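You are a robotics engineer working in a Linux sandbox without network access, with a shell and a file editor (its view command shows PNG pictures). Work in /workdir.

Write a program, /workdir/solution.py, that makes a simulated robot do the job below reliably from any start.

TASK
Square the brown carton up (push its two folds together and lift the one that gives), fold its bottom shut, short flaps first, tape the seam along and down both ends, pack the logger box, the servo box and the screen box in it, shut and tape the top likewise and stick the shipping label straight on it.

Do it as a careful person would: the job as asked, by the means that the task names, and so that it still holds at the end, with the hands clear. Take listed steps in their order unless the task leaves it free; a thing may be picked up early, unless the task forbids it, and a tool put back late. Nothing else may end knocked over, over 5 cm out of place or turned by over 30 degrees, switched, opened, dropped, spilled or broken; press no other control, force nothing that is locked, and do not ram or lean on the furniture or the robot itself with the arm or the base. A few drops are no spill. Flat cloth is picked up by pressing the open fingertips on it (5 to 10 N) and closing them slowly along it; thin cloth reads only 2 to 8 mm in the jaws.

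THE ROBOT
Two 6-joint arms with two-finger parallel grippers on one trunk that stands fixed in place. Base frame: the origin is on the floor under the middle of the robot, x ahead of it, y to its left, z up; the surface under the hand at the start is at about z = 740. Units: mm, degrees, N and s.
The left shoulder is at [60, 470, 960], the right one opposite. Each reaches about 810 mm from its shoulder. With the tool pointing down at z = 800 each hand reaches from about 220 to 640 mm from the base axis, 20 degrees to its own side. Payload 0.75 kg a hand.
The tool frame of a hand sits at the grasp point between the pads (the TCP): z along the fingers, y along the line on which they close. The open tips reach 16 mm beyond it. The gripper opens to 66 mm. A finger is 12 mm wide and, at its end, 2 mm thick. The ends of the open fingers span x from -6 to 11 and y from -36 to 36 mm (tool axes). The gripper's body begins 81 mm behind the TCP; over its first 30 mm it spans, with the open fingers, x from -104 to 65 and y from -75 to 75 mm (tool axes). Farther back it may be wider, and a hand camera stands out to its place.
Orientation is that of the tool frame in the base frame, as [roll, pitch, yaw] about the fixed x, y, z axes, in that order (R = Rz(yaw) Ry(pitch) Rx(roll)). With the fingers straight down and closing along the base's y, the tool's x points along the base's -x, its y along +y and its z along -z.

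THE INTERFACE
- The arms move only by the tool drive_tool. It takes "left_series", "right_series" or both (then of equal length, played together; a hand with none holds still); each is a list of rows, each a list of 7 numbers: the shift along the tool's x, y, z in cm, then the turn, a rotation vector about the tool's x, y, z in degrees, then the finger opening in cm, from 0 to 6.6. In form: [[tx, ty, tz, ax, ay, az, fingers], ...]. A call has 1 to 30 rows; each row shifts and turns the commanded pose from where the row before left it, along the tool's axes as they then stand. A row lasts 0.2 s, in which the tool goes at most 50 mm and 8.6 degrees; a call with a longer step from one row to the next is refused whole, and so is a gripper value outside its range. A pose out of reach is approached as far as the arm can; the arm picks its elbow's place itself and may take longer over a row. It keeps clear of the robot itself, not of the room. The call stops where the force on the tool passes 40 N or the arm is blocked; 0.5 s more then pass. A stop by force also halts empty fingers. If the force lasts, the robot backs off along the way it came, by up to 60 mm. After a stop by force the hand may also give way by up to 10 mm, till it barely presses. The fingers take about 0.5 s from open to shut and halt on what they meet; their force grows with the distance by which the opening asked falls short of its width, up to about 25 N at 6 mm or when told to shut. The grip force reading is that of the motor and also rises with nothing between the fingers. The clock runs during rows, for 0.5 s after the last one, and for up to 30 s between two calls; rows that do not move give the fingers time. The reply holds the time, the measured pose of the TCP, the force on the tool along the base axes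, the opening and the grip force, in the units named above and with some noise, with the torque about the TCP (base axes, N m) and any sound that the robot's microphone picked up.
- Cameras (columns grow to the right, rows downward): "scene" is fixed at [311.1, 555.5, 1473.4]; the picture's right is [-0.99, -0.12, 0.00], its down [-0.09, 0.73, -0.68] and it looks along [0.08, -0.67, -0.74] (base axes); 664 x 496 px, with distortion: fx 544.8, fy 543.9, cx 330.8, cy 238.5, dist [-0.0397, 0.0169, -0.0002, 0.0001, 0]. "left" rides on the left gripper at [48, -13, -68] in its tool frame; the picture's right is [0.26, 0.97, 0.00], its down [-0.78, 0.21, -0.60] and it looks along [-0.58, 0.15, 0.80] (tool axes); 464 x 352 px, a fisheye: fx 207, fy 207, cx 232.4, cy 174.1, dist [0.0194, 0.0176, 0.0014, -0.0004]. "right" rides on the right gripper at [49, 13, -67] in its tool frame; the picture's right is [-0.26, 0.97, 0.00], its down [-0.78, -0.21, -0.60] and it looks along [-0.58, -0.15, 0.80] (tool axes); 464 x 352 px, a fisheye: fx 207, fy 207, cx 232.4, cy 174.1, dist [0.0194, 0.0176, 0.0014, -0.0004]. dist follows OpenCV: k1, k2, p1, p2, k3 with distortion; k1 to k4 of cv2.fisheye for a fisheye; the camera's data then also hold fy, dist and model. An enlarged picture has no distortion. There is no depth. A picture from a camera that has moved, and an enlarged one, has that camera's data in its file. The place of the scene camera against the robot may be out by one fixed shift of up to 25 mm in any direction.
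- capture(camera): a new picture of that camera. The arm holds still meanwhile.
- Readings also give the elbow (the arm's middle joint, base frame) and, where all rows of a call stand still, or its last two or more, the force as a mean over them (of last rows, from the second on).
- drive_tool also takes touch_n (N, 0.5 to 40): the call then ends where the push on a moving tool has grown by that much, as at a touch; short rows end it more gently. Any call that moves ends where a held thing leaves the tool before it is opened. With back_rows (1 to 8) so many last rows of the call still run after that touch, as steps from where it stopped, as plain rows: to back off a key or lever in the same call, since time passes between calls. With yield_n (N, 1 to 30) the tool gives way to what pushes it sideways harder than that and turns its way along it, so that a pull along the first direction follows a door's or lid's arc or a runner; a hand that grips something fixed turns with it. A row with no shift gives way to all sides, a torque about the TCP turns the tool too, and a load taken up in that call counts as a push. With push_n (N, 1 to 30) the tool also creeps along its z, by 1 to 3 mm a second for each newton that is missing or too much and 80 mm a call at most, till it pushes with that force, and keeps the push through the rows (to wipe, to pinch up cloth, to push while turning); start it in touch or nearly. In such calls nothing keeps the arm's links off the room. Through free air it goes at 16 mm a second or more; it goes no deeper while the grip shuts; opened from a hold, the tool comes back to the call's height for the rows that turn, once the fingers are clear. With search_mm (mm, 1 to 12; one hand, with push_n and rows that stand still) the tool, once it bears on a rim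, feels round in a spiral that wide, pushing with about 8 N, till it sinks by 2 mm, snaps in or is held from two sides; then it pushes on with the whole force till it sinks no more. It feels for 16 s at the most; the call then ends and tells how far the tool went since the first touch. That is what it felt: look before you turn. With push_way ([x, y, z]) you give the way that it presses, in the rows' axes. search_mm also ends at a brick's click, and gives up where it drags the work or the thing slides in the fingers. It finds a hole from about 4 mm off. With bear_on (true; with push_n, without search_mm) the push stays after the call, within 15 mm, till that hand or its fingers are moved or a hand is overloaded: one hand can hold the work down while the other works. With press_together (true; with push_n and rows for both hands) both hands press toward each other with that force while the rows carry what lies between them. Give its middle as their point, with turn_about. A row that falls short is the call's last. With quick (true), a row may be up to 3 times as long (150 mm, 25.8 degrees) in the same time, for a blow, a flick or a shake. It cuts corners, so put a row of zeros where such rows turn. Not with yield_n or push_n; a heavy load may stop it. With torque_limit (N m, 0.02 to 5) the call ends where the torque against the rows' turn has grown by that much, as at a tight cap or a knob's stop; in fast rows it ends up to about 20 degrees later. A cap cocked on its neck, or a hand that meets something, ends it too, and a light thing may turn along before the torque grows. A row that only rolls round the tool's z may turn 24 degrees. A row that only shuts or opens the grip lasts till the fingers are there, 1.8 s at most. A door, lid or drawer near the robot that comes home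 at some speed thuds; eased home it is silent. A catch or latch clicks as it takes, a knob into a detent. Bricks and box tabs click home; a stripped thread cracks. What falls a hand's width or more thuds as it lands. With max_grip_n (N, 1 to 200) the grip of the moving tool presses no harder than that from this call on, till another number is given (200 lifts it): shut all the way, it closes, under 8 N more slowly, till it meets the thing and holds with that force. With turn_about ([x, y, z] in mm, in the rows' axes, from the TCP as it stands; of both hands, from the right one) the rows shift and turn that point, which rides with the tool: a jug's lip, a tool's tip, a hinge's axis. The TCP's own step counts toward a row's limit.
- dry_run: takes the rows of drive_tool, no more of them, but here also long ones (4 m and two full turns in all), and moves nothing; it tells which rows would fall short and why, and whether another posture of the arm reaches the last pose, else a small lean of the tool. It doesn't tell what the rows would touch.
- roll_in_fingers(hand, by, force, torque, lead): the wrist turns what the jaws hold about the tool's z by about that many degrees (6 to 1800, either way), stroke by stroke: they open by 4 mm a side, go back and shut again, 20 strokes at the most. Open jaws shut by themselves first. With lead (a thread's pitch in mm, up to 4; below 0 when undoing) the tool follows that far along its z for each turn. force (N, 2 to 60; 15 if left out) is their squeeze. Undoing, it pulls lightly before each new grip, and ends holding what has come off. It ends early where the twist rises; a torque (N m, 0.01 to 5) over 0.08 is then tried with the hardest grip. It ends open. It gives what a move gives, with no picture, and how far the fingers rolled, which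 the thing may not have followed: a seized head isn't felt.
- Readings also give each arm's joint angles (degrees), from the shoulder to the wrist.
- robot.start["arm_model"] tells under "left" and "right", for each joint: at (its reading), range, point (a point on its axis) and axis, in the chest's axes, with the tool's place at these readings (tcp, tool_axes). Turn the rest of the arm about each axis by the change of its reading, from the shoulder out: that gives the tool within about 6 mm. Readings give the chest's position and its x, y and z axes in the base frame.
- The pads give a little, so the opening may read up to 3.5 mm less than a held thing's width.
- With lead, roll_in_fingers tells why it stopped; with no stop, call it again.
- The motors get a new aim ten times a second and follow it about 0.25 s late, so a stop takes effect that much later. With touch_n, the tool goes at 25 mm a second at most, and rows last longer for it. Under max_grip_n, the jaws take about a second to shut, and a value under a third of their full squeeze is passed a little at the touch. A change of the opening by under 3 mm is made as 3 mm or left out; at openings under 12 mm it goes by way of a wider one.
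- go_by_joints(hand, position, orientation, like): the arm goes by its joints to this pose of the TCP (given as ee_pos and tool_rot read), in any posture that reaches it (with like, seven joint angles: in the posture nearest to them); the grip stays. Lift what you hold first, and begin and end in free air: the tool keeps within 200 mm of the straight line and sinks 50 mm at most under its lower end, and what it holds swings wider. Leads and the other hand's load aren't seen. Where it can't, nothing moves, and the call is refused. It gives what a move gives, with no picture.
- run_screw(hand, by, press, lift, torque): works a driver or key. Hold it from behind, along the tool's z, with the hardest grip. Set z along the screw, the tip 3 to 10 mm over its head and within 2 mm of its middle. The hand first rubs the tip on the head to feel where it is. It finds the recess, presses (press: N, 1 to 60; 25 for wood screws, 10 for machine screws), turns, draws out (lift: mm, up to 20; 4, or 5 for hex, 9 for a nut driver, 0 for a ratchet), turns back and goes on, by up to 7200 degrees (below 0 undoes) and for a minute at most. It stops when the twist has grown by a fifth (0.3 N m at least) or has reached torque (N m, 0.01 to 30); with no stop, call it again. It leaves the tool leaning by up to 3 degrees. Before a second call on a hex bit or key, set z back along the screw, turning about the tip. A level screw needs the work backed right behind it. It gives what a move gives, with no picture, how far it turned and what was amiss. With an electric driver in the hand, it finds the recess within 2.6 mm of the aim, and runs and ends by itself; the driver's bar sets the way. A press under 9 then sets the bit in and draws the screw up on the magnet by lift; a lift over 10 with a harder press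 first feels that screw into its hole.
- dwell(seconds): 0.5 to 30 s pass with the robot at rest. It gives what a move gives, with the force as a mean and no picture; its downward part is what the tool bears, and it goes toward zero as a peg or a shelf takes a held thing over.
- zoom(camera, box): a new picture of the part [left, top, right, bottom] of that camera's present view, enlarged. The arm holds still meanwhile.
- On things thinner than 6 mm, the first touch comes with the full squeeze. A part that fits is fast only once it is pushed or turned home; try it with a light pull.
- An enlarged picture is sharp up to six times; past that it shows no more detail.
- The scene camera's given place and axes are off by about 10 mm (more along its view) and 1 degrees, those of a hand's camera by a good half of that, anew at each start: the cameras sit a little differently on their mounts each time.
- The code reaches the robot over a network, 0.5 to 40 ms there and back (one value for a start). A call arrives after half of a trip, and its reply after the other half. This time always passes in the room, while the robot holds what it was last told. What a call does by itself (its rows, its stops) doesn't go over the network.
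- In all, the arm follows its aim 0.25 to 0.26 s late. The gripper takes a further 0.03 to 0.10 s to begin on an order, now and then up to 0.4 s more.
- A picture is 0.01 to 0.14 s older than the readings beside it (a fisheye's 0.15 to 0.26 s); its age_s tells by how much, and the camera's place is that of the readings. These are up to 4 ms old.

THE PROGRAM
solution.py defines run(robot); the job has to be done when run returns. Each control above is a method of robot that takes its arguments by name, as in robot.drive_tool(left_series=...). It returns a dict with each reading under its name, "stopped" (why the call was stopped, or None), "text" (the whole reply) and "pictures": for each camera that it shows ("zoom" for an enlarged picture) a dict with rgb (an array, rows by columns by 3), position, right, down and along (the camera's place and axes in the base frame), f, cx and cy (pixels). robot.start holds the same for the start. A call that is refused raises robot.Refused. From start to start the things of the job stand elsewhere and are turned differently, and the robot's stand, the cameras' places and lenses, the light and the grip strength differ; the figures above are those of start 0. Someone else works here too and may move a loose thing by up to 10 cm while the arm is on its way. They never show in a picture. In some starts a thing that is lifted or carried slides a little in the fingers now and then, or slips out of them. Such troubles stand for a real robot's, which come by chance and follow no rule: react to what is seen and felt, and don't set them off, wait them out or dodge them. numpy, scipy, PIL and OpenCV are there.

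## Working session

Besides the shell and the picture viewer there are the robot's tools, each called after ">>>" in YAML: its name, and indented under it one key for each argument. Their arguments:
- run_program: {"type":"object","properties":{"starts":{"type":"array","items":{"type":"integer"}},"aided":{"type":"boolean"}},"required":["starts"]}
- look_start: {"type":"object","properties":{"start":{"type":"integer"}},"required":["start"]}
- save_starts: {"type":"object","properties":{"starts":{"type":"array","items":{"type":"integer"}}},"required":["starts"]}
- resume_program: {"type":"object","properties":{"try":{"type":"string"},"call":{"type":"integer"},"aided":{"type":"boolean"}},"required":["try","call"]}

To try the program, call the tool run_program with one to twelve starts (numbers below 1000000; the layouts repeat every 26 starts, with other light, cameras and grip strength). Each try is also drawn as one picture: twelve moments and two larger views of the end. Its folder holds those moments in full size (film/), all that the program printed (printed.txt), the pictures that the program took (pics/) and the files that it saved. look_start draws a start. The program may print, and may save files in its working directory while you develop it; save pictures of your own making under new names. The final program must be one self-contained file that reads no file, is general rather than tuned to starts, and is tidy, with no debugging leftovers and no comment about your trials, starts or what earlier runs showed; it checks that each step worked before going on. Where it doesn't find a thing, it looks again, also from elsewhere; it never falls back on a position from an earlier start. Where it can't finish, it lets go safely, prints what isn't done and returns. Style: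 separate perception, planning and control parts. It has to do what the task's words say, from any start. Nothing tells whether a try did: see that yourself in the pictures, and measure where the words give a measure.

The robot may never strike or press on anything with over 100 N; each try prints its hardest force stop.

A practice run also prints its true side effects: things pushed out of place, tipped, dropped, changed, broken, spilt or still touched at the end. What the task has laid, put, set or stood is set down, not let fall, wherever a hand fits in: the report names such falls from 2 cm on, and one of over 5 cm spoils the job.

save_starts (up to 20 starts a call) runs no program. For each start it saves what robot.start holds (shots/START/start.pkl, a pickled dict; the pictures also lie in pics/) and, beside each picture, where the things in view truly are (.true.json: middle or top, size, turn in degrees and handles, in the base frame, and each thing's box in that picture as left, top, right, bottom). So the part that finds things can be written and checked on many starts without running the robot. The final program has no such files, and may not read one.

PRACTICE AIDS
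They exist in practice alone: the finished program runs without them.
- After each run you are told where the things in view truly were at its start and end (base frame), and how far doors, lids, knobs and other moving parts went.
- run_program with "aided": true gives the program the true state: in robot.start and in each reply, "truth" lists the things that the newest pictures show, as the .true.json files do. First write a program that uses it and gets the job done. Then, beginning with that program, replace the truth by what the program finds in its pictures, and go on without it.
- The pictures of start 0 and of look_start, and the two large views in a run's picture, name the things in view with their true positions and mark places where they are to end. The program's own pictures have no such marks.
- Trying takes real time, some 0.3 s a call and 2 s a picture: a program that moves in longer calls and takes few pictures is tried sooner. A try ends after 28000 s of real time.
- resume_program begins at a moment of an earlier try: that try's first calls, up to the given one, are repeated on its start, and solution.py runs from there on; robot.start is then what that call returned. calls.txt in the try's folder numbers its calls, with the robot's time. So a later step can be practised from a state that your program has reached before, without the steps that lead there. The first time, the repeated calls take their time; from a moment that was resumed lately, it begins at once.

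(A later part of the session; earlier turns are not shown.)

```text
truly, at the start (base frame, mm): brown carton middle [376.0, -100.0, 742.0], turned -101.0 degrees; logger box middle [458.0, 80.0, 760.0], turned -72.0 degrees; brown carton inside top [337.0, -92.0, 818.0], turned -101.0 degrees; servo box middle [581.0, -155.0, 757.0], turned -5.0 degrees; screen box middle [552.0, -281.0, 755.0], turned -129.0 degrees; shipping label middle [580.0, -430.0, 815.0], turned -90.0 degrees; brown carton back wall middle [347.0, -247.0, 751.0], turned to 178.0 degrees (shut 90.0, open 0.0); brown carton back top flap middle [430.0, -263.0, 751.0], turned to 0.0 degrees (shut 90.0, open 0.0); brown carton back bottom flap middle [265.0, -231.0, 751.0], turned to 0.0 degrees (shut 90.0, open 0.0); brown carton left bottom flap middle [304.0, -50.0, 748.0], turned to 0.0 degrees (shut 90.0, open 0.0); brown carton left wall middle [383.0, -65.0, 748.0], turned to 2.0 degrees (shut 90.0, open 0.0); brown carton front bottom flap middle [294.0, -84.0, 742.0], turned to 0.0 degrees (shut 90.0, open 0.0); brown carton left top flap middle [461.0, -81.0, 748.0], turned to 0.0 degrees (shut 90.0, open 0.0); brown carton front top flap middle [458.0, -116.0, 742.0], turned to 0.0 degrees (shut 90.0, open 0.0); label feeder middle [606.0, -430.0, 777.0], turned -90.0 degrees; red tape gun middle [385.0, -601.0, 769.0], turned 3.0 degrees
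truly, at the end (base frame, mm): brown carton middle [406.0, 40.0, 787.0], turned -14.0 degrees; shipping label middle [377.0, -66.0, 835.0], turned -104.0 degrees; red tape gun middle [393.0, -611.0, 769.0], turned 7.0 degrees; brown carton back wall middle [370.0, -109.0, 787.0], turned to 90.2 degrees (shut 90.0, open 0.0); brown carton back top flap middle [379.0, -72.0, 833.0], turned to 90.2 degrees (shut 90.0, open 0.0); label feeder middle [606.0, -430.0, 777.0], turned -90.0 degrees; brown carton left top flap middle [317.0, -17.0, 829.0], turned to 89.9 degrees (shut 90.0, open 0.0); brown carton right top flap middle [460.0, -53.0, 829.0], turned to 89.9 degrees (shut 90.0, open 0.0); brown carton back bottom flap middle [379.0, -72.0, 742.0], turned to 90.0 degrees (shut 90.0, open 0.0); yellow cloth middle [577.0, 242.0, 763.0], its own corners [[670.0, 252.0, 741.0], [631.0, 189.0, 741.0], [522.0, 201.0, 741.0], [547.0, 338.0, 750.0]], 22% lying open; brown carton left wall middle [279.0, -8.0, 787.0], turned to 89.8 degrees (shut 90.0, open 0.0); brown carton right wall middle [497.0, -62.0, 787.0], turned to 89.8 degrees (shut 90.0, open 0.0); brown carton front top flap middle [397.0, 3.0, 833.0], turned to 90.2 degrees (shut 90.0, open 0.0)
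truly, parts that move: brown carton back wall turns from 90 (shut) to 0 (open) degrees: 178 at the start, 45 to 178 on the way, 90.2 at the end; brown carton back top flap turns from 90 (shut) to 0 (open) degrees: 0 at the start, -2 to 90.3 on the way, 90.2 at the end; brown carton back bottom flap turns from 90 (shut) to 0 (open) degrees: 0 at the start, -1.8 to 90.3 on the way, 90 at the end; brown carton left bottom flap turns from 90 (shut) to 0 (open) degrees: 0 at the start, 0 to 93.8 on the way, 89.7 at the end; brown carton left wall turns from 90 (shut) to 0 (open) degrees: 2 at the start, 2 to 135 on the way, 89.8 at the end; brown carton front bottom flap turns from 90 (shut) to 0 (open) degrees: 0 at the start, 0 to 90.3 on the way, 90 at the end; brown carton left top flap turns from 90 (shut) to 0 (open) degrees: 0 at the start, 0 to 93.7 on the way, 89.9 at the end; brown carton front top flap turns from 90 (shut) to 0 (open) degrees: 0 at the start, -3.4 to 90.3 on the way, 90.2 at the end
ok retries 0 | 855 calls 1278s sim 1455s real

start 2113: the program ran to its end; ended at 1414 s after 987 calls; force stops 0; side effects: none; picture: runs/131_start2113/film.png
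truly, at the start (base frame, mm): brown carton middle [371.0, -67.0, 742.0], turned -81.0 degrees; logger box middle [454.0, 226.0, 760.0], turned 148.0 degrees; brown carton inside top [332.0, -73.0, 818.0], turned -81.0 degrees; servo box middle [647.0, 112.0, 757.0], turned 126.0 degrees; screen box middle [565.0, 6.0, 755.0], turned -163.0 degrees; shipping label middle [628.0, -236.0, 815.0], turned -84.0 degrees; brown carton left wall middle [365.0, -32.0, 748.0], turned to 2.0 degrees (shut 90.0, open 0.0); brown carton left bottom flap middle [287.0, -45.0, 748.0], turned to 0.0 degrees (shut 90.0, open 0.0); brown carton left top flap middle [444.0, -19.0, 748.0], turned to 0.0 degrees (shut 90.0, open 0.0); brown carton back bottom flap middle [313.0, -229.0, 751.0], turned to 0.0 degrees (shut 90.0, open 0.0); brown carton back wall middle [396.0, -215.0, 751.0], turned to 178.0 degrees (shut 90.0, open 0.0); brown carton front bottom flap middle [288.0, -81.0, 742.0], turned to 0.0 degrees (shut 90.0, open 0.0); brown carton front top flap middle [454.0, -53.0, 742.0], turned to 0.0 degrees (shut 90.0, open 0.0); brown carton back top flap middle [478.0, -201.0, 751.0], turned to 0.0 degrees (shut 90.0, open 0.0)
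truly, at the end (base frame, mm): brown carton middle [401.0, 35.0, 787.0], turned -13.0 degrees; shipping label middle [373.0, -72.0, 835.0], turned -104.0 degrees; red tape gun middle [508.0, -456.0, 769.0], turned 17.0 degrees; brown carton back wall middle [364.0, -114.0, 787.0], turned to 89.2 degrees (shut 90.0, open 0.0); brown carton back top flap middle [372.0, -77.0, 833.0], turned to 90.1 degrees (shut 90.0, open 0.0); yellow cloth middle [627.0, 393.0, 763.0], its own corners [[720.0, 402.0, 741.0], [681.0, 339.0, 741.0], [572.0, 351.0, 741.0], [597.0, 488.0, 750.0]], 22% lying open; brown carton left top flap middle [311.0, -23.0, 829.0], turned to 89.8 degrees (shut 90.0, open 0.0); brown carton right top flap middle [454.0, -56.0, 829.0], turned to 89.8 degrees (shut 90.0, open 0.0); brown carton back bottom flap middle [372.0, -77.0, 742.0], turned to 90.0 degrees (shut 90.0, open 0.0); brown carton right wall middle [491.0, -66.0, 787.0], turned to 90.8 degrees (shut 90.0, open 0.0); brown carton left wall middle [274.0, -14.0, 787.0], turned to 90.8 degrees (shut 90.0, open 0.0); brown carton front top flap middle [393.0, -2.0, 833.0], turned to 90.1 degrees (shut 90.0, open 0.0)
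truly, parts that move: brown carton left wall turns from 90 (shut) to 0 (open) degrees: 2 at the start, 2 to 135 on the way, 90.8 at the end; brown carton left bottom flap turns from 90 (shut) to 0 (open) degrees: 0 at the start, 0 to 90.1 on the way, 89.7 at the end; brown carton left top flap turns from 90 (shut) to 0 (open) degrees: 0 at the start, -0.8 to 92.6 on the way, 89.8 at the end; brown carton back bottom flap turns from 90 (shut) to 0 (open) degrees: 0 at the start, -1.7 to 90.3 on the way, 90 at the end; brown carton back wall turns from 90 (shut) to 0 (open) degrees: 178 at the start, 45 to 178 on the way, 89.2 at the end; brown carton front bottom flap turns from 90 (shut) to 0 (open) degrees: 0 at the start, 0 to 90.3 on the way, 90 at the end; brown carton front top flap turns from 90 (shut) to 0 (open) degrees: 0 at the start, -1.7 to 90.3 on the way, 90.1 at the end; brown carton back top flap turns from 90 (shut) to 0 (open) degrees: 0 at the start, -2.5 to 90.3 on the way, 90.1 at the end
ok retries 0 | 985 calls 1414s sim 1575s real

start 2114: the program ran to its end; ended at 1371 s after 913 calls; force stops 0; side effects: none; picture: runs/131_start2114/film.png
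truly, at the start (base frame, mm): brown carton middle [423.0, -112.0, 742.0], turned -89.0 degrees; logger box middle [317.0, 213.0, 760.0], turned 15.0 degrees; brown carton inside top [384.0, -113.0, 818.0], turned -89.0 degrees; servo box middle [456.0, 180.0, 757.0], turned -87.0 degrees; screen box middle [608.0, 67.0, 755.0], turned -126.0 degrees; shipping label middle [612.0, -223.0, 815.0], turned -118.0 degrees; brown carton left bottom flap middle [343.0, -78.0, 748.0], turned to 0.0 degrees (shut 90.0, open 0.0); brown carton front bottom flap middle [340.0, -114.0, 742.0], turned to 0.0 degrees (shut 90.0, open 0.0); brown carton left wall middle [423.0, -77.0, 748.0], turned to 2.0 degrees (shut 90.0, open 0.0); brown carton back bottom flap middle [342.0, -263.0, 751.0], turned to 0.0 degrees (shut 90.0, open 0.0); brown carton back wall middle [426.0, -262.0, 751.0], turned to 178.0 degrees (shut 90.0, open 0.0); brown carton left top flap middle [503.0, -76.0, 748.0], turned to 0.0 degrees (shut 90.0, open 0.0); brown carton front top flap middle [507.0, -111.0, 742.0], turned to 0.0 degrees (shut 90.0, open 0.0); brown carton back top flap middle [510.0, -261.0, 751.0], turned to 0.0 degrees (shut 90.0, open 0.0); label feeder middle [635.0, -235.0, 777.0], turned -118.0 degrees
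truly, at the end (base frame, mm): brown carton middle [407.0, 42.0, 787.0], turned -12.0 degrees; shipping label middle [378.0, -64.0, 835.0], turned -103.0 degrees; brown carton back wall middle [368.0, -107.0, 787.0], turned to 87.7 degrees (shut 90.0, open 0.0); brown carton back top flap middle [376.0, -70.0, 833.0], turned to 90.1 degrees (shut 90.0, open 0.0); red tape gun middle [578.0, -474.0, 769.0], turned 5.0 degrees; yellow cloth middle [627.0, 392.0, 763.0], its own corners [[720.0, 402.0, 741.0], [681.0, 339.0, 741.0], [572.0, 351.0, 741.0], [597.0, 488.0, 750.0]], 22% lying open; brown carton left top flap middle [315.0, -18.0, 829.0], turned to 89.8 degrees (shut 90.0, open 0.0); brown carton right top flap middle [460.0, -47.0, 829.0], turned to 89.8 degrees (shut 90.0, open 0.0); brown carton back bottom flap middle [376.0, -69.0, 742.0], turned to 90.0 degrees (shut 90.0, open 0.0); label feeder middle [635.0, -235.0, 777.0], turned -118.0 degrees; brown carton left wall middle [278.0, -9.0, 787.0], turned to 92.3 degrees (shut 90.0, open 0.0); brown carton front top flap middle [399.0, 5.0, 833.0], turned to 90.1 degrees (shut 90.0, open 0.0); brown carton right wall middle [497.0, -56.0, 787.0], turned to 92.3 degrees (shut 90.0, open 0.0)
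truly, parts that move: brown carton left bottom flap turns from 90 (shut) to 0 (open) degrees: 0 at the start, 0 to 95.2 on the way, 89.7 at the end; brown carton front bottom flap turns from 90 (shut) to 0 (open) degrees: 0 at the start, 0 to 90.3 on the way, 90 at the end; brown carton left wall turns from 90 (shut) to 0 (open) degrees: 2 at the start, 2 to 135 on the way, 92.3 at the end; brown carton back bottom flap turns from 90 (shut) to 0 (open) degrees: 0 at the start, -1.8 to 90.3 on the way, 90 at the end; brown carton back wall turns from 90 (shut) to 0 (open) degrees: 178 at the start, 45 to 178 on the way, 87.7 at the end; brown carton left top flap turns from 90 (shut) to 0 (open) degrees: 0 at the start, 0 to 93.6 on the way, 89.8 at the end; brown carton front top flap turns from 90 (shut) to 0 (open) degrees: 0 at the start, -4.1 to 90.3 on the way, 90.1 at the end; brown carton back top flap turns from 90 (shut) to 0 (open) degrees: 0 at the start, -1.9 to 90.3 on the way, 90.1 at the end
ok retries 0 | 911 calls 1370s sim 1527s real

start 2115: the program ran to its end; ended at 892 s after 626 calls; force stops 0; side effects: none; picture: runs/131_start2115/film.png
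truly, at the start (base frame, mm): logger box middle [611.0, 29.0, 760.0], turned -148.0 degrees; brown carton inside top [375.0, -55.0, 818.0], turned -90.0 degrees; servo box middle [583.0, 161.0, 757.0], turned 103.0 degrees; screen box middle [674.0, -129.0, 755.0], turned -108.0 degrees; shipping label middle [630.0, -280.0, 815.0], turned -90.0 degrees; brown carton left bottom flap middle [335.0, -20.0, 748.0], turned to 0.0 degrees (shut 90.0, open 0.0); brown carton left wall middle [415.0, -20.0, 748.0], turned to 2.0 degrees (shut 90.0, open 0.0); brown carton back bottom flap middle [331.0, -205.0, 751.0], turned to 0.0 degrees (shut 90.0, open 0.0); brown carton front bottom flap middle [331.0, -55.0, 742.0], turned to 0.0 degrees (shut 90.0, open 0.0); brown carton right bottom flap middle [335.0, -240.0, 744.0], turned to -0.0 degrees (shut 90.0, open 0.0); brown carton back wall middle [415.0, -205.0, 751.0], turned to 178.0 degrees (shut 90.0, open 0.0); brown carton left top flap middle [495.0, -20.0, 748.0], turned to 0.0 degrees (shut 90.0, open 0.0); brown carton right wall middle [415.0, -240.0, 744.0], turned to 2.0 degrees (shut 90.0, open 0.0); brown carton front top flap middle [499.0, -55.0, 742.0], turned to 0.0 degrees (shut 90.0, open 0.0); brown carton back top flap middle [499.0, -205.0, 751.0], turned to 0.0 degrees (shut 90.0, open 0.0); brown carton right top flap middle [495.0, -240.0, 744.0], turned to -0.0 degrees (shut 90.0, open 0.0)
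truly, at the end (base frame, mm): brown carton middle [246.0, -6.0, 787.0], turned 90.0 degrees; logger box middle [330.0, -38.0, 767.0], turned -89.0 degrees; servo box middle [349.0, 27.0, 763.0], turned 91.0 degrees; screen box middle [629.0, -119.0, 765.0], turned -107.0 degrees; shipping label middle [630.0, -280.0, 815.0], turned -90.0 degrees; brown carton right top flap middle [322.0, 110.0, 867.0], turned to -0.0 degrees (shut 90.0, open 0.0); brown carton left top flap middle [324.0, -114.0, 867.0], turned to 0.5 degrees (shut 90.0, open 0.0); brown carton front top flap middle [247.0, -6.0, 871.0], turned to 1.1 degrees (shut 90.0, open 0.0); brown carton right wall middle [322.0, 110.0, 787.0], turned to 87.5 degrees (shut 90.0, open 0.0); brown carton left wall middle [324.0, -114.0, 787.0], turned to 87.5 degrees (shut 90.0, open 0.0); brown carton back top flap middle [400.0, 2.0, 871.0], turned to -0.6 degrees (shut 90.0, open 0.0); brown carton right bottom flap middle [324.0, 72.0, 746.0], turned to 89.9 degrees (shut 90.0, open 0.0); brown carton left bottom flap middle [322.0, -76.0, 746.0], turned to 89.9 degrees (shut 90.0, open 0.0); brown carton back wall middle [400.0, 2.0, 787.0], turned to 92.5 degrees (shut 90.0, open 0.0); brown carton front bottom flap middle [284.0, -6.0, 742.0], turned to 90.2 degrees (shut 90.0, open 0.0); brown carton back bottom flap middle [361.0, 1.0, 742.0], turned to 90.2 degrees (shut 90.0, open 0.0)
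truly, parts that move: brown carton left bottom flap turns from 90 (shut) to 0 (open) degrees: 0 at the start, 0 to 94.4 on the way, 89.9 at the end; brown carton left wall turns from 90 (shut) to 0 (open) degrees: 2 at the start, 2 to 135 on the way, 87.5 at the end; brown carton back bottom flap turns from 90 (shut) to 0 (open) degrees: 0 at the start, -1.9 to 90.3 on the way, 90.2 at the end; brown carton front bottom flap turns from 90 (shut) to 0 (open) degrees: 0 at the start, 0 to 90.3 on the way, 90.2 at the end; brown carton right bottom flap turns from 90 (shut) to 0 (open) degrees: -0 at the start, -0 to 93.5 on the way, 89.9 at the end; brown carton back wall turns from 90 (shut) to 0 (open) degrees: 178 at the start, 45 to 178 on the way, 92.5 at the end; brown carton left top flap turns from 90 (shut) to 0 (open) degrees: 0 at the start, 0 to 0.5 on the way, 0.5 at the end; brown carton right wall turns from 90 (shut) to 0 (open) degrees: 2 at the start, 2 to 135 on the way, 87.5 at the end
FAILED packing the screen box: the screen box does not go into the carton retries 4 | 626 calls 892s sim 900s real

start 2116: the program ran to its end; ended at 1585 s after 1152 calls; force stops 2, the hardest at 40 N; side effects: parcel front top is still touched; picture: runs/131_start2116/film.png
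truly, at the start (base frame, mm): brown carton middle [343.0, -50.0, 742.0], turned -76.0 degrees; logger box middle [610.0, 100.0, 760.0], turned 110.0 degrees; brown carton inside top [304.0, -60.0, 818.0], turned -76.0 degrees; servo box middle [591.0, -210.0, 757.0], turned -102.0 degrees; screen box middle [599.0, -87.0, 755.0], turned 175.0 degrees; shipping label middle [621.0, -350.0, 815.0], turned -83.0 degrees; brown carton left wall middle [334.0, -16.0, 748.0], turned to 2.0 degrees (shut 90.0, open 0.0); brown carton left top flap middle [412.0, 3.0, 748.0], turned to 0.0 degrees (shut 90.0, open 0.0); brown carton back bottom flap middle [298.0, -216.0, 751.0], turned to 0.0 degrees (shut 90.0, open 0.0); brown carton back wall middle [379.0, -195.0, 751.0], turned to 178.0 degrees (shut 90.0, open 0.0); brown carton left bottom flap middle [256.0, -35.0, 748.0], turned to 0.0 degrees (shut 90.0, open 0.0); brown carton front top flap middle [424.0, -30.0, 742.0], turned to 0.0 degrees (shut 90.0, open 0.0); brown carton back top flap middle [460.0, -175.0, 751.0], turned to 0.0 degrees (shut 90.0, open 0.0); brown carton front bottom flap middle [261.0, -70.0, 742.0], turned to 0.0 degrees (shut 90.0, open 0.0); red tape gun middle [454.0, -506.0, 769.0], turned 3.0 degrees; label feeder middle [647.0, -347.0, 777.0], turned -83.0 degrees
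truly, at the end (base frame, mm): brown carton middle [340.0, -68.0, 787.0], turned 33.0 degrees; logger box middle [356.0, -150.0, 767.0], turned -147.0 degrees; brown carton inside top [382.0, -132.0, 748.0], turned 33.0 degrees; servo box middle [416.0, -137.0, 763.0], turned -147.0 degrees; screen box middle [375.0, -139.0, 799.0], turned 123.0 degrees; shipping label middle [621.0, -350.0, 815.0], turned -83.0 degrees; brown carton front top flap middle [341.0, -70.0, 871.0], turned to 4.3 degrees (shut 90.0, open 0.0); brown carton left top flap middle [314.0, -176.0, 851.0], turned to 54.3 degrees (shut 90.0, open 0.0); brown carton right top flap middle [450.0, -88.0, 853.0], turned to 52.1 degrees (shut 90.0, open 0.0); brown carton front bottom flap middle [361.0, -100.0, 742.0], turned to 90.0 degrees (shut 90.0, open 0.0); brown carton left wall middle [288.0, -193.0, 787.0], turned to 89.8 degrees (shut 90.0, open 0.0); brown carton back top flap middle [424.0, -196.0, 871.0], turned to 0.4 degrees (shut 90.0, open 0.0); brown carton left bottom flap middle [320.0, -172.0, 745.0], turned to 89.7 degrees (shut 90.0, open 0.0); brown carton right wall middle [476.0, -71.0, 787.0], turned to 89.8 degrees (shut 90.0, open 0.0); brown carton right bottom flap middle [444.0, -92.0, 745.0], turned to 89.7 degrees (shut 90.0, open 0.0); brown carton back wall middle [424.0, -197.0, 787.0], turned to 90.2 degrees (shut 90.0, open 0.0)
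truly, parts that move: brown carton left wall turns from 90 (shut) to 0 (open) degrees: 2 at the start, 2 to 135 on the way, 89.8 at the end; brown carton left top flap turns from 90 (shut) to 0 (open) degrees: 0 at the start, 0 to 95.5 on the way, 54.3 at the end; brown carton back bottom flap turns from 90 (shut) to 0 (open) degrees: 0 at the start, -1.9 to 90.3 on the way, 90 at the end; brown carton back wall turns from 90 (shut) to 0 (open) degrees: 178 at the start, 45 to 178 on the way, 90.2 at the end; brown carton left bottom flap turns from 90 (shut) to 0 (open) degrees: 0 at the start, 0 to 93.8 on the way, 89.7 at the end; brown carton front top flap turns from 90 (shut) to 0 (open) degrees: 0 at the start, -4.4 to 57.1 on the way, 4.3 at the end; brown carton back top flap turns from 90 (shut) to 0 (open) degrees: 0 at the start, -2 to 1.9 on the way, 0.4 at the end; brown carton front bottom flap turns from 90 (shut) to 0 (open) degrees: 0 at the start, 0 to 90.3 on the way, 90 at the end
FAILED shutting and taping the top: the tape gun is not to be found retries 4 | 1151 calls 1584s sim 1798s real

start 2126: the program ran to its end; ended at 1865 s after 1282 calls; force stops 15, the hardest at 53 N; side effects: parcel front top is still touched; parcel gun is still touched; picture: runs/131_start2126/film.png
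truly, at the start (base frame, mm): brown carton middle [283.0, -27.0, 742.0], turned -87.0 degrees; logger box middle [581.0, -31.0, 760.0], turned -145.0 degrees; brown carton inside top [243.0, -29.0, 818.0], turned -87.0 degrees; servo box middle [449.0, 152.0, 757.0], turned -84.0 degrees; screen box middle [583.0, 135.0, 755.0], turned 21.0 degrees; shipping label middle [564.0, -253.0, 815.0], turned -79.0 degrees; brown carton back top flap middle [373.0, -173.0, 751.0], turned to 0.0 degrees (shut 90.0, open 0.0); brown carton back wall middle [289.0, -177.0, 751.0], turned to 178.0 degrees (shut 90.0, open 0.0); brown carton left top flap middle [361.0, 11.0, 748.0], turned to 0.0 degrees (shut 90.0, open 0.0); brown carton left wall middle [281.0, 8.0, 748.0], turned to 2.0 degrees (shut 90.0, open 0.0); brown carton front top flap middle [367.0, -23.0, 742.0], turned to 0.0 degrees (shut 90.0, open 0.0); brown carton back bottom flap middle [206.0, -181.0, 751.0], turned to 0.0 degrees (shut 90.0, open 0.0); brown carton left bottom flap middle [201.0, 4.0, 748.0], turned to 0.0 degrees (shut 90.0, open 0.0); label feeder middle [589.0, -248.0, 777.0], turned -79.0 degrees; brown carton front bottom flap middle [199.0, -31.0, 742.0], turned to 0.0 degrees (shut 90.0, open 0.0); red tape gun middle [523.0, -464.0, 769.0], turned 19.0 degrees
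truly, at the end (base frame, mm): brown carton middle [342.0, -69.0, 787.0], turned 35.0 degrees; logger box middle [371.0, -159.0, 766.0], turned -147.0 degrees; servo box middle [427.0, -144.0, 764.0], turned -148.0 degrees; screen box middle [408.0, -157.0, 798.0], turned -57.0 degrees; shipping label middle [564.0, -253.0, 815.0], turned -79.0 degrees; brown carton front top flap middle [345.0, -74.0, 871.0], turned to 8.7 degrees (shut 90.0, open 0.0); red tape gun middle [548.0, -76.0, 980.0], turned -11.0 degrees; brown carton left top flap middle [319.0, -181.0, 850.0], turned to 57.0 degrees (shut 90.0, open 0.0); brown carton right top flap middle [443.0, -90.0, 831.0], turned to 87.5 degrees (shut 90.0, open 0.0); brown carton back top flap middle [425.0, -199.0, 871.0], turned to -0.4 degrees (shut 90.0, open 0.0); brown carton left bottom flap middle [324.0, -177.0, 745.0], turned to 89.7 degrees (shut 90.0, open 0.0); brown carton right wall middle [475.0, -70.0, 787.0], turned to 92.4 degrees (shut 90.0, open 0.0); brown carton back wall middle [425.0, -198.0, 787.0], turned to 87.6 degrees (shut 90.0, open 0.0); label feeder middle [589.0, -248.0, 777.0], turned -79.0 degrees; carton leaflet middle [800.0, 4.0, 873.0], turned -97.0 degrees
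truly, parts that move: brown carton back top flap turns from 90 (shut) to 0 (open) degrees: 0 at the start, -2.2 to 7.7 on the way, -0.4 at the end; brown carton back wall turns from 90 (shut) to 0 (open) degrees: 178 at the start, 45 to 178 on the way, 87.6 at the end; brown carton left top flap turns from 90 (shut) to 0 (open) degrees: 0 at the start, 0 to 94.6 on the way, 57 at the end; brown carton left wall turns from 90 (shut) to 0 (open) degrees: 2 at the start, 2 to 135 on the way, 92.4 at the end; brown carton front top flap turns from 90 (shut) to 0 (open) degrees: 0 at the start, -4.2 to 49.8 on the way, 8.7 at the end; brown carton back bottom flap turns from 90 (shut) to 0 (open) degrees: 0 at the start, -2.1 to 90.3 on the way, 90 at the end; brown carton left bottom flap turns from 90 (shut) to 0 (open) degrees: 0 at the start, 0 to 93.5 on the way, 89.7 at the end; brown carton front bottom flap turns from 90 (shut) to 0 (open) degrees: 0 at the start, 0 to 90.3 on the way, 90 at the end
FAILED shutting and taping the top: the tape does not take hold retries 4 | 1281 calls 1865s sim 2303s real
```

```bash
cd /workdir
tmp/L 2116 "folding the short top" 50 190
```

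```text
[617] ===== folding the short top flaps
[626]   see carton [324.5 3.2 0.1 90.2 0.1 -0.3 0.9 -0.6] share 0.83 
[633] 85 | L [249 97 910] e[4 2 1 1 0 1] F[-8 13 0] g64 | R [250 -90 911] e[4 -2 1 -0 0 -1] F[-5 -12 2] g66
[637] 63 | L [242 69 875] e[-2 -3 1 -0 -0 1] F[4 -0 8] g64 | R [242 -64 875] e[-2 1 1 1 -0 -1] F[3 2 8] g66
[638] 60 | L [242 68 864] e[-1 -1 1 -1 -0 1] F[5 -2 7] g64 | R [243 -62 864] e[0 1 0 0 -0 -1] F[-4 -8 5] g66
[641] 56 | L [245 62 857] e[-6 -3 2 -0 0 -1] F[-10 10 6] g43 | R [244 -58 858] e[-7 1 2 1 0 0] F[-7 -8 7] g41
[644] 52 | L [264 61 845] e[1 0 -1 -0 1 -1] F[-10 8 5] g14 | R [266 -55 844] e[3 -0 -2 0 0 1] F[-8 -4 4] g6
[646] unpinched left | L [263 61 871] e[-1 0 -4 1 0 0] F[1 -2 -5] g56 | R [268 -54 845] e[5 1 -1 0 1 0] F[-3 -2 6] g14
[657] held | L [319 28 930] e[2 -1 1 0 -1 -0] F[0 -1 12] g64 | R [268 -54 845] e[5 1 -1 1 0 0] F[-2 -0 4] g13
[659] unpinched right | L [322 29 930] e[6 1 1 0 -1 0] F[1 0 12] g64 | R [258 -53 865] e[-10 1 -11 -2 1 1] F[-4 -1 -10] g57
[664] STOP drive_tool stopped in row 2 (right hand): force at 40 N 
[664]   at | L [323 28 931] e[7 -0 2 -1 -1 0] F[0 0 1] g65 | R [265 -61 870] e[-3 -8 -5 0 0 0] F[-10 -10 0] g56
[664]   q [80.8 31.4 95.3 -79.6 69.7 37.4] [44.7 35.6 86.8 48.5 79.7 123.8]
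[668] STOP drive_tool stopped in row 3 (left hand): force at 40 N 
[668]   at | L [338 18 915] e[-0 -10 17 -2 -5 -2] F[-2 -1 2] g65 | R [272 -68 860] e[7 -6 -10 -2 1 -1] F[-1 -2 1] g56
[668]   q [79.6 35.2 95.2 -87.1 68.3 43.6] [43.6 37 86.6 48 79.7 124.5]
[668] ironed | L [338 18 915] e[0 0 0 0 0 0] F[-2 -1 2] g65 | R [272 -68 860] e[7 -6 -10 -2 1 -1] F[-1 -2 1] g56
[679]   see carton [332.3 -2.3 -5.6 92.2 48 80 0.5 80.4] share 0.61 
[679] ===== shutting and taping the top
[684]   see carton [332.3 -2.3 -5.6 92.2 48 80 0.5 80.4] share 0.44 
[690]   see carton [332.6 0.7 -5.6 90.1 47.6 80.7 1.8 80.6] share 0.80 
[693]   see carton [333 0.6 -5.3 90.1 47.6 80.7 1.2 80.6] share 0.39 
[702] pinched 2.30 33.20
[713]   see carton [387 -36.3 -103.6 90.3 15.7 80.7 -0.2 81.8] share 0.95 
[722]   see carton [386.4 -36 -103.8 90.4 15.3 80.7 0.6 81.8] share 0.93 
[731] pinned | L [346 9 843] e[0 1 -4 0 -0 1] F[3 -0 6] g0 | R [447 -124 938] e[-0 -0 0 -0 -0 -0] F[-1 0 0] g36
[743] both | L [340 9 837] e[-6 2 -10 1 0 0] F[0 1 3] g0 | R [465 -57 846] e[1 -2 -5 0 -0 -1] F[16 14 8] g36
[752] left only | L [325 -74 879] e[-1 -1 3 -1 2 0] F[-2 6 21] g66 | R [442 -141 982] e[-0 1 1 -0 -0 0] F[6 6 2] g36
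[755]   see carton [386.4 -36 -103.8 90.4 90 90 90 90] share 0.04 
[755] gun grasp 43 0
[759]   see tape gun [457.1 -511.1 2.4] share 0.85 
[767] gripped | R [416 -530 764] e[-0 0 -1 0 0 0] F[-3 -0 0] g22
[767] 12.40
[769] 32.50
[772]   gun [-18.7 -0.2 11 0.9 1.8 0.6] share 0.65 gap 21.80
[776] roll [140 -42 84] [0 0 0] e [0.9 0.7 -3] [0.5 -0.3 0.4] F [4.2 -5.3 -8] M [5.2 -2.9 -0.9] gap 21.80
[778]   gun [0.1 0 0.6 0 -0.2 -0.5] share 0.67 gap 21.80
[779] roll [133 -42 84] [0 0 0] e [1.1 3.6 -2.5] [0.5 -0.2 0.2] F [-3.5 3.3 -5.8] M [4.1 -2.3 -1] gap 21.80
[781] roll [125 -42 84] [0 0 0] e [0.5 2.1 -1.8] [0.1 -0 -0.3] F [-6.9 7.5 -5] M [4.1 -1.5 -1.6] gap 21.80
[782] roll [125 -42 84] [-0 -7.5 -0] e [-16.8 -25.6 -2.8] [-3.1 0.3 -0.2] F [-6.9 6.7 -5.1] M [7.3 -3.6 -1.9] gap 21.80
[782] missing 3.00
[783] roll [125 -42 84] [-0 -10.5 -0] e [-17.1 -29.1 -3.2] [-4.5 0.2 -0.9] F [-3.8 4.4 -4.9] M [6.4 -2.5 -2.8] gap 21.80
[783] missing 0.00
[784] roll [125 -3 84] [-0 -10.5 -0] e [-20.3 -34.2 -1.3] [-5.5 0.5 -1.4] F [-4.7 4.9 -9.8] M [3.7 -4.5 0.3] gap 21.80
[785] roll [132 -3 84] [0 0 0] e [-0.9 -3.1 -2.8] [-1.4 -0.4 -0.2] F [6.4 -7.4 -9.6] M [1.6 -1.3 1.1] gap 21.80
[786] roll [140 -42 84] [0 0 0] e [-0.1 -4.3 -3.8] [-1.1 -0.2 -0.2] F [-4.4 6.3 -3.1] M [-2.9 1.3 1.1] gap 21.80
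[788]   gun [1.6 -0.1 1 1.5 -12.2 1] share 0.65 gap 21.80
[789] roll [133 -42 84] [0 0 0] e [-2.1 0.7 2.5] [0.5 0.7 0.3] F [-2.4 1 -6.6] M [8.4 -7.2 -1] gap 21.80
[793] roll [125 -42 84] [0 0 0] e [5 7.6 -0] [1 -0 -0.2] F [-0.5 2.5 -7.2] M [14.2 -9.8 -3.7] gap 21.80
[794] roll [125 -42 84] [-0 -9 -0] e [-15.2 -25.8 0.2] [-1.4 0.2 1.2] F [-7.7 6.8 -4.6] M [14.6 -7.9 -4.6] gap 23.00
```

```bash
cd /workdir && tmp/L 2126 "folding the short top" 45 190; echo; grep -h -E "unpinched|ironed" runs/131_start*/log.txt | sed 's/ c\[[^]]*\] fw\[[^]]*\]//g; s/ vz[-0-9.]*//g; s/ top [-0-9 ]*$//; s/\.0\b//g; s/ [0-9]*s\]/]/' | head -6 | cut -c1-170
```

```text
[610] ===== folding the short top flaps
[619]   see carton [326.2 1.5 -0.3 90.6 0.6 -0.4 -1.1 -0.2] share 0.78 
[626] 85 | L [252 96 910] e[4 2 -0 1 0 1] F[-7 12 0] g66 | R [251 -91 911] e[4 -2 1 -1 0 -1] F[-7 -12 2] g66
[630] 63 | L [246 70 876] e[-0 -1 1 -0 -0 1] F[-2 7 7] g66 | R [246 -65 876] e[0 1 2 0 -0 -1] F[-0 -5 8] g66
[631] 60 | L [245 66 864] e[-0 -1 0 -0 -0 1] F[2 3 7] g66 | R [242 -63 863] e[-2 1 -1 0 -0 -1] F[4 0 7] g66
[634] 56 | L [245 61 858] e[-9 -2 2 -0 0 -1] F[-11 10 6] g43 | R [245 -58 858] e[-7 2 3 0 1 1] F[-10 -10 7] g43
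[637] 52 | L [268 61 844] e[3 2 -1 0 1 -0] F[-11 10 5] g14 | R [265 -55 845] e[1 1 -1 0 1 1] F[-8 -6 10] g12
[639] unpinched left | L [268 60 874] e[-0 -2 -0 -0 0 -0] F[1 -0 -2] g56 | R [267 -55 845] e[3 1 -1 0 1 0] F[-5 -2 8] g12
[647] held | L [320 27 929] e[2 0 0 0 -1 0] F[-1 2 10] g64 | R [267 -54 844] e[3 1 -2 0 1 1] F[-5 -2 6] g14
[649] unpinched right | L [322 27 929] e[4 1 1 0 -1 0] F[1 -0 10] g64 | R [258 -52 865] e[-9 2 -9 -1 1 1] F[7 11 -10] g56
[654] STOP drive_tool stopped in row 2 (right hand): force at 40 N 
[654]   at | L [321 24 932] e[3 -2 3 -0 -1 -0] F[-1 -0 1] g65 | R [268 -62 868] e[1 -8 -6 -0 1 -1] F[-10 -13 0] g56
[654]   q [81.4 32.1 94.7 -81.4 69.3 32.7] [46.3 36.9 85.9 43.2 79.1 128.1]
[658] STOP drive_tool stopped in row 2 (left hand): force at 40 N 
[658]   at | L [339 18 922] e[-1 -8 24 1 -5 -2] F[2 -2 2] g64 | R [271 -65 862] e[4 -3 -6 0 0 0] F[0 0 -0] g56
[658]   q [79.7 35.1 94.3 -87.5 68.3 35.2] [45.7 37.8 85.6 43.1 79.3 126.9]
[658] ironed | L [339 18 922] e[0 0 0 0 0 0] F[2 -2 2] g64 | R [271 -65 862] e[4 -3 -6 0 0 0] F[0 0 -0] g56
[675]   see carton [326.2 1.5 -0.3 90.6 48 80 0 80] share 0.24 
[675] overlaid 787.30 [326.2 51.1 2.9 90.6 88 80 40 40]
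[687]   see carton [326.2 51.1 2.9 90.6 88 80 40 40] share 0.27 
[687] overlaid 787.30 [286.2 51.1 4.4 90.6 88 80 17.6 20]
[693]   see carton [264.8 46.4 3.7 90.6 90.2 79.9 -0.7 19.9] share 0.86 
[693] ===== shutting and taping the top
[698]   see carton [264.8 46.4 3.7 90.6 90.2 79.9 -0.7 19.9] share 0.38 
[704]   see carton [265.8 46.3 3.7 90.3 90 79.8 0.6 19.9] share 0.69 
[707]   see carton [265.8 46.3 3.7 90.3 90 79.8 0.6 19.9] share 0.37 
[713]   see carton [265.3 46.6 3.6 90.2 89.9 79.9 0.6 19.9] share 0.70 
[716]   see carton [264.8 46.3 3.5 90.2 89.9 79.9 0.5 19.9] share 0.34 
[722] pinched 2.40 32.00
[734]   see carton [384.9 -35 -103 90.2 89.9 79.9 -0.6 7.5] share 0.74 
[743]   see carton [385.7 -35 -103.5 90.3 89.9 79.9 0.1 7.5] share 0.56 
[747] STOP drive_tool stopped in row 3 (left hand): force at 40 N 
[747]   at | L [354 32 917] e[3 -3 22 -1 -0 1] F[-3 2 2] g0 | R [448 -121 941] e[1 1 3 0 -0 -0] F[8 7 3] g36
[747]   q [42.4 25.7 97.6 -118.6 -48.7 -13.6] [43.2 35.6 60.1 -2.6 83.5 57.8]
[749] STOP drive_tool stopped in row 4 (left hand): force at 40 N 
[749]   at | L [357 19 912] e[8 -6 27 -4 -0 2] F[-5 1 0] g0 | R [448 -121 941] e[-0 -0 -0 -0 0 -0] F[4 2 1] g36
[749]   q [43.1 27.4 97.3 -113.2 -46.8 -16.9] [43.2 35.5 60.2 -2.6 83.5 57.9]
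[750] pinned | L [357 20 912] e[0 0 -0 0 0 0] F[8 -6 7] g0 | R [448 -121 941] e[-0 -0 -0 -0 -0 -0] F[3 3 1] g36
[762] both | L [356 23 907] e[-1 3 -5 1 0 -0] F[0 2 3] g0 | R [462 -52 844] e[-2 1 -6 -0 0 0] F[-12 -12 5] g37
[765] STOP drive_tool stopped in row 2 (left hand): force at 40 N 
[765]   at | L [362 -4 942] e[19 -6 42 -3 4 4] F[10 -11 0] g65 | R [461 -52 844] e[-2 1 -7 -0 1 0] F[1 0 2] g36
[765]   q [42 30.5 96.6 -91.8 -54.2 -28.4] [47.2 57 38.9 -2.3 84.3 61.6]
[766] STOP drive_tool stopped in row 7 (left hand): force at 40 N 
[766]   at | L [367 -12 943] e[6 -8 0 -0 1 2] F[-1 2 2] g65 | R [465 -56 844] e[1 -2 -7 -0 1 -0] F[5 5 3] g36
[766]   q [42.5 31.4 95.2 -90.4 -52.9 -26.8] [46.8 56.9 39 -2.4 84.4 61.6]

[280] unpinched left | L [262 58 949] e[-0 -0 1 0 0 -0] F[4 -4 -1] g56 | R [262 -57 919] e[-0 -1 0 0 0 1] F[-7 -7 7] g13
[289] unpinched right | L [321 26 1003] e[4 1 1 1 -1 -0] F[0 -3 11] g64 | R [263 -57 952] e[0 -1 3 0 0 -0] F[-3 -4 -0] g55
[296] ironed | L [344 25 947] e[0 1 2 1 -0 0] F[-1 -1 12] g64 | R [261 -196 1043] e[0 1 -1 -0 -0 0] F[2 1 1] g55
[665] unpinched left | L [265 57 876] e[1 0 1 -0 -0 0] F[1 -2 -0] g56 | R [268 -58 846] e[3 0 0 0 1 -0] F[-10 -8 8] g13
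[675] unpinched right | L [319 25 930] e[2 0 1 1 -0 -0] F[1 -1 11] g64 | R [269 -58 875] e[1 1 0 0 -0 -0] F[4 4 -2] g56
[681] ironed | L [344 26 874] e[-0 1 1 1 -0 0] F[-1 10 11] g64 | R [268 -197 972] e[-2 2 1 0 -0 0] F[-2 -0 -2] g56
```

```bash
cd /workdir && sed -n 249,312p dev/ways.py; cat dev/har.py | sed -n 1,100p | cut -c1-220; grep -n "FINGER" dev/plan.py dev/core.py | head -5 | cut -c1-260; grep SAVED runs/131_start2116/log.txt | tr '\n' ' '
```

```text
HALF_WIDTH, LABEL_X = 76.75, 33
PINCH = [(135, 56, 56, 32, 38, 66), (116, 56, 55, 30, 38, 66), (106, 57, 54, 28, 38, 66), (95, 58, 49, 26, 38, 66),
         (85, 60, 44, 24, 38, 66), (77, 61, 35, 22, 38, 66), (70, 62, 27, 20, 38, 66), (66, 62, 18, 20, 38, 66),
         (63, 62, 8, 20, 38, 66), (60, 63, -3, 20, 38, 66), (58, 65, -4, 20, 40, 60), (57, 66, -4, 20, 41, 52),
         (56, 66, -4, 20, 42, 43), (55, 66, -4, 20, 43, 33), (54, 66, -4, 20, 44, 23), (52, 66, -4, 20, 46, 14)]


TURNING = (345, 30, -92)


def bench(z):
    """Where the opening has to be for the tape gun to reach along the seam and down both ends."""
    return stand((350, -55, -102) if z > 870 else (385, -35, -104), z)


def flap_point(side, angle, r=FLAP, a=0, off=0):
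    """Point on the outer face of the near (-1) or far (1) long flap, r from its crease and a along the seam."""
    return vec(side * (HALF_WIDTH - r * sind(angle) + (1.75 + off) * cosd(angle)), a, r * cosd(angle) + (1.75 + off) * sind(angle))


def across(slope):
    """Axes of the left hand when it points over the near long wall, sloping down."""
    return axes(X * cosd(slope) - Z * sind(slope), x=Y)


def iron(point, back=0, slope=24.7):
    """The open left hand with the outer face of its lower finger lying level on point."""
    return finger(point, across(slope), -35 - .4 * back, back)


RAIL = vec(0, -75, -71)


def weight(x, a, z=0):
    """The open left hand across the shut flaps: the end of its rail bears on the near one at x, its lower finger keeps the far one down."""
    return Pose(vec(x, a, z + BOARD / 2) - across(23) @ RAIL, across(23))


def pinch(side, near, a, b, z, lean, roll, gap):
    """A hand at its end of the opening: the inner finger on the short flap, the outer one beyond the near flap, whose angle is near."""
    out, up = SIGN[side] * Y, Z * cosd(roll) + X * sind(roll)
    R = axes(-up * cosd(lean) - out * sind(lean), x=-out)
    return finger(vec(np.clip(z, 0, 60) * sind(near) - b, SIGN[side] * a, z) - (gap / 2 + 2) * cross(Y, up), R)


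def plan_carry(start, end, lift):
    """Poses of the right hand that carry the open carton by its far flap, and that grasp."""
    def way(grasp):
        return [start @ grasp + Z * 70, start @ grasp] + [start.toward(end, k / 4) @ grasp + Z * lift for k in range(5)] + [end @ grasp]
    grasps = [finger(vec(HALF_WIDTH, 0, 42), axes(Y * sind(lean) - Z * cosd(lean), y=s * X)) for s in (1, -1) for lean in (0, 15, 30)]
    grasp = max(grasps, key=lambda g: min(25, posture('right', way(g))[0]) - g.R[2, 2])
    return way(grasp), grasp


def gun_grasp(tilt, skew=0):
    """The right hand on the tape gun's handle, with its camera toward the roll."""
    return Pose((-42, -17, -4), turn((X + Z) * skew) @ axes(X * sind(tilt) - Z * cosd(tilt), y=-Y))


def plan_gun(gun, blocks):
    """(tilt, skew) of the best grasp; once lifted, the gun swings in the fingers till its handle lies between their roots."""
    def merit(way):
        path = [gun @ gun_grasp(*way) + Z * z for z in (200, 0)]
        return min(14, posture('right', path, bends=[90])[0], 1.5 * path_room('right', path, blocks, 44)) + way[0] / 8 - abs(way[1]) / 3
"""development harness: logs, truth, resume"""
import pickle, glob, os, time, traceback, sys
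from job2 import *
np.set_printoptions(precision=1, suppress=True, linewidth=220)
def f0(a): return '['+' '.join(f'{x:.0f}' for x in a)+']'
def f1(a): return '['+' '.join(f'{x:.1f}' for x in a)+']'
TN={'label':'shipping label','tape gun':'red tape gun'}
WALLS=('front','right','back','left')
class Dev(Job):
    def __init__(s,robot):
        s.n=0; s.truth={}; s.fresh=set(); s.at=0; s.f=open('log.txt','a',buffering=1); s.t0=time.time()
        if robot.start.get('clock',1)>1:
            s.robot,s.reply=robot,robot.start; best=1e9
            st=os.getcwd().split('_start')[-1].split('_')[0]
            for f in sorted(glob.glob(f'/workdir/runs/*_start{st}/key_*.pkl'),key=os.path.getmtime)[-150:]:
                k=pickle.load(open(f,'rb')); d=abs(k[0]-s.reply['clock'])*.02+np.abs(k[1]-s.key()).sum()*.1
                if d<=best: best,g=d,f
            s.__dict__.update(pickle.load(open(g.replace('key_','state_'),'rb')))
            for a in s.arms.values(): a.read(robot.start)
            s.log('resumed',g,round(best,2))
        else: super().__init__(robot)
        s.upd(robot.start)
    def key(s): return np.r_[s.reply['left_ee_pos'],s.reply['right_ee_pos']]
    def save(s,tag):
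        s.log('SAVED',tag,'call',s.n)
        pickle.dump((s.reply['clock'],s.key()),open(f'key_{tag}.pkl','wb'))
        pickle.dump({k:[] if k=='overview' else v for k,v in s.__dict__.items() if k not in('robot','reply','f','t0')},open(f'state_{tag}.pkl','wb'))
    def log(s,*a): print(f"[{s.n} {s.reply['clock']:.0f}s]",*[f1(x) if isinstance(x,np.ndarray) and x.ndim==1 else f'{x:.2f}' if isinstance(x,float) else x for x in a],file=s.f)
    def upd(s,r):
        if r.get('truth'): s.fresh={t['name'] for t in r['truth']}
        for t in r.get('truth',[]) or []: s.truth[t['name']]=t
    def call(s,name,**k):
        try: r=super().call(name,**k)
        except Failed as e: s.log('REFUSED',name,str(e)[24:150]); raise
        s.n+=1; s.upd(r)
        if r.get('stopped'):
            s.log('STOP',name,r['stopped'].replace('the force on the tool passed its limit','force').split('(the readings')[0].split(';')[0][:90])
            if 'left the' not in r['stopped']: s.show('  at'); s.log('  q',s['left'].q,s['right'].q)
        for l in r['text'].split('\n'):
            if any(w in l for w in('sound','heard','microph','short','out of reach')): s.log('>>',l[:160])
        return r
    def look(s,side):
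        v=super().look(side); v.n=s.n
        with open('views.pkl','ab') as f: pickle.dump(dict(n=s.n,side=side,raw=cv2.imencode('.png',v.raw)[1],q=v.q,gap=v.gap,other=v.other,truth={n:s.truth[n] for n in s.fresh},
              things={n:(t.shape,t.state.copy(),t.spread.copy(),t.level,t.turns) for n,t in s.scene.things.items()}),f)
        return v
    def keep(s,tag,x): pickle.dump(s.eyes,open('eyes.pkl','wb')); s.log(*[f'{h} {f1(s[h].errors)} {f1(s.eyes[h].shift)}' for h in SIDES])
    def show(s,tag='',*hs): s.log(tag,*[f'| {h[0].upper()} {f0(s[h].pose.p)} e{f0(s[h].error)} F{f0(s[h].force)} g{s[h].gap:.0f}' for h in hs or SIDES])
    def now(s,n): return s.truth.get('brown carton '+n,{}).get('now',np.nan)
    def true_carton(s):
        T={n:s.truth[n] for n in s.fresh}
        nm=[('brown carton' if (w,p)==('front','wall') else f'brown carton {w} {p}') for w in WALLS for p in('wall','bottom flap','top flap')]
        th=[T[n]['now'] if 'back' not in n else 180-T[n]['now'] for n in nm[3::3] if n in T]
        if not th or sum(n in T for n in nm)<4: return None,'?'
        fl=[T.get(n,{}).get('now',0) for n in nm[1::3]+nm[2::3]]
        S=carton_slabs(th[0],fl); A=np.array([x[0].p for x,n in zip(S,nm) if n in T]); B=np.array([T[n]['centre'] for n in nm if n in T])
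        R=Rotation.align_vectors(B-B.mean(0),A-A.mean(0))[0].as_matrix(); P=Pose(B.mean(0)-R@A.mean(0),R)
        g=lambda L:' '.join(f"{T[n]['now']:.0f}" if n in T else '-' for n in L)
        fw=P.at(-75*cosd(th[0]),0,-75*sind(th[0]))
        return P,f"c{f1(P.p)} fw{f0(fw)} u{atand(R[1,0],R[0,0]):.1f}/{R[2,0]:.2f} vz{R[2,1]:.2f} th{th[0]:.1f} bot {g(nm[1::3])} top {g(nm[2::3])}"
    def flaps(s):
        if s.truth:
            if not any('carton' in n for n in s.fresh): s.call('capture',camera='scene')
            s.log('   true',s.true_carton()[1])
    def compare(s,name):
        t=s.scene[name]; k=s.truth.get(TN.get(name,name)); tr=''
        if name=='carton': tr=s.true_carton()[1] if s.truth else ''
        elif k:
            yaw=k['yaw']+(90 if name=='label' or (name in BOXES and k['size'][1]>k['size'][0]) else 0)
            tr=f"err {f1(np.r_[t.state[:2]-k['centre'][:2],wrap(t.state[2]-yaw,360 if name=='tape gun' else 180)])} z{k['centre'][2]:.0f} t{k.get('tilt')}"+('' if TN.get(name,name) in s.fresh else ' (old)')
        s.log('  see',name,t.state,f'share {t.share:.2f}',tr)
    def in_hand(s,name,side):
        k=s.truth.get(TN.get(name,name))
        if k: s.log('  in hand',name,s[side].pose.local(vec(*k['centre'])),'tilt',k.get('tilt'),'gap',s[side].gap,'' if TN.get(name,name) in s.fresh else '(old)')
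    def peek(s):
        if not s.truth: return
        v=s.look('right'); v.free=v.field; t=Thing(partial(held_gun_shape,v.tool,s.gun),np.zeros(6),(6,2,6,3,10,8)); fit([v],[t],(40,30,20,12,8,5,3,2),slop=SLOP/100)
        s.call('capture',camera='scene')
        J=Pose().nudged(t.state)@s.gun; G=s.opening().inv()@s['right'].pose@J; h=J.R[:,0]
        s.log(f"   gun d{f0(t.state)} pv{atand(h[2],h[0]):.0f} roller{f0(G.at(ROLLER))} ph{atand(-G.R[2,0],G.R[1,0]):.0f} axis{f0(np.degrees(G.R[1:,2]))}",s.true_carton()[1])
    def zoom(s):
        if not s.truth: return
        p=s.call('capture',camera='scene')['pictures']['scene']
        q=np.c_[p['right'],p['down'],p['along']].T@(s.opening().p-p['position']); u,v=q[:2]/q[2]*p['f']+(p['cx'],p['cy'])
        try: s.call('zoom',camera='scene',box=[max(0,int(u-110)),max(0,int(v-85)),min(660,int(u+110)),min(490,int(v+80))])
        except Failed: pass
    def label_truth(s,top):
        if s.truth:
            s.call('capture',camera='scene'); t=s.truth['shipping label']; P=s.true_carton()[0]
            s.log('label',P.local(vec(*t['centre'])),'yaw',wrap(t['yaw']-atand(P.R[1,0],P.R[0,0]),90),t['tilt'],t['foot_top_z'])
    def go(s,last=99):
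        steps=s.steps(); ok='ok'
        try:
            while s.at<min(last,len(steps)):
                s.log('=====',steps[s.at][0]); e=s.attempt(steps[s.at][1])
                if e: raise e
                s.at+=1; s.save(s.at)
        except Failed as e: ok=f'FAILED {steps[s.at][0]}: {e}'; s.log(ok)
        except Exception: ok='CRASH '+traceback.format_exc()[-300:]; s.log(traceback.format_exc())
        print(ok,'retries',open('log.txt').read().count('RETRY'),f"| {s.n} calls {s.reply['clock']:.0f}s sim {time.time()-s.t0:.0f}s real")
dev/plan.py:7:FINGER = np.array([(x, y, z) for xs, ys, z in (((-4, 9), (0, 2), 16), ((-10, 14), (1, 8), 1), ((-15, 18), (1, 14), -14), ((-21, 23), (2, 20), -29),
dev/plan.py:17:    one = FINGER + Y * gap / 2
[66 74s] SAVED 1 call 66 [174 232s] SAVED 2 call 174 [248 338s] SAVED 3 call 248 [271 376s] SAVED 4 call 271 [323 456s] SAVED 5 call 323 [405 563s] SAVED gun405 call 405 [478 683s] SAVED 6 call 478 [508 728s] SAVED 7 call 508 [532 767s] SAVED 8 call 532 [554 797s] SAVED 9 call 554 [576 832s] SAVED 10 call 576 [599 870s] SAVED 11 call 599 [617 900s] SAVED 12 call 617 [679 988s] SAVED 13 call 679 [772 1106s] SAVED gun772 call 772 
```

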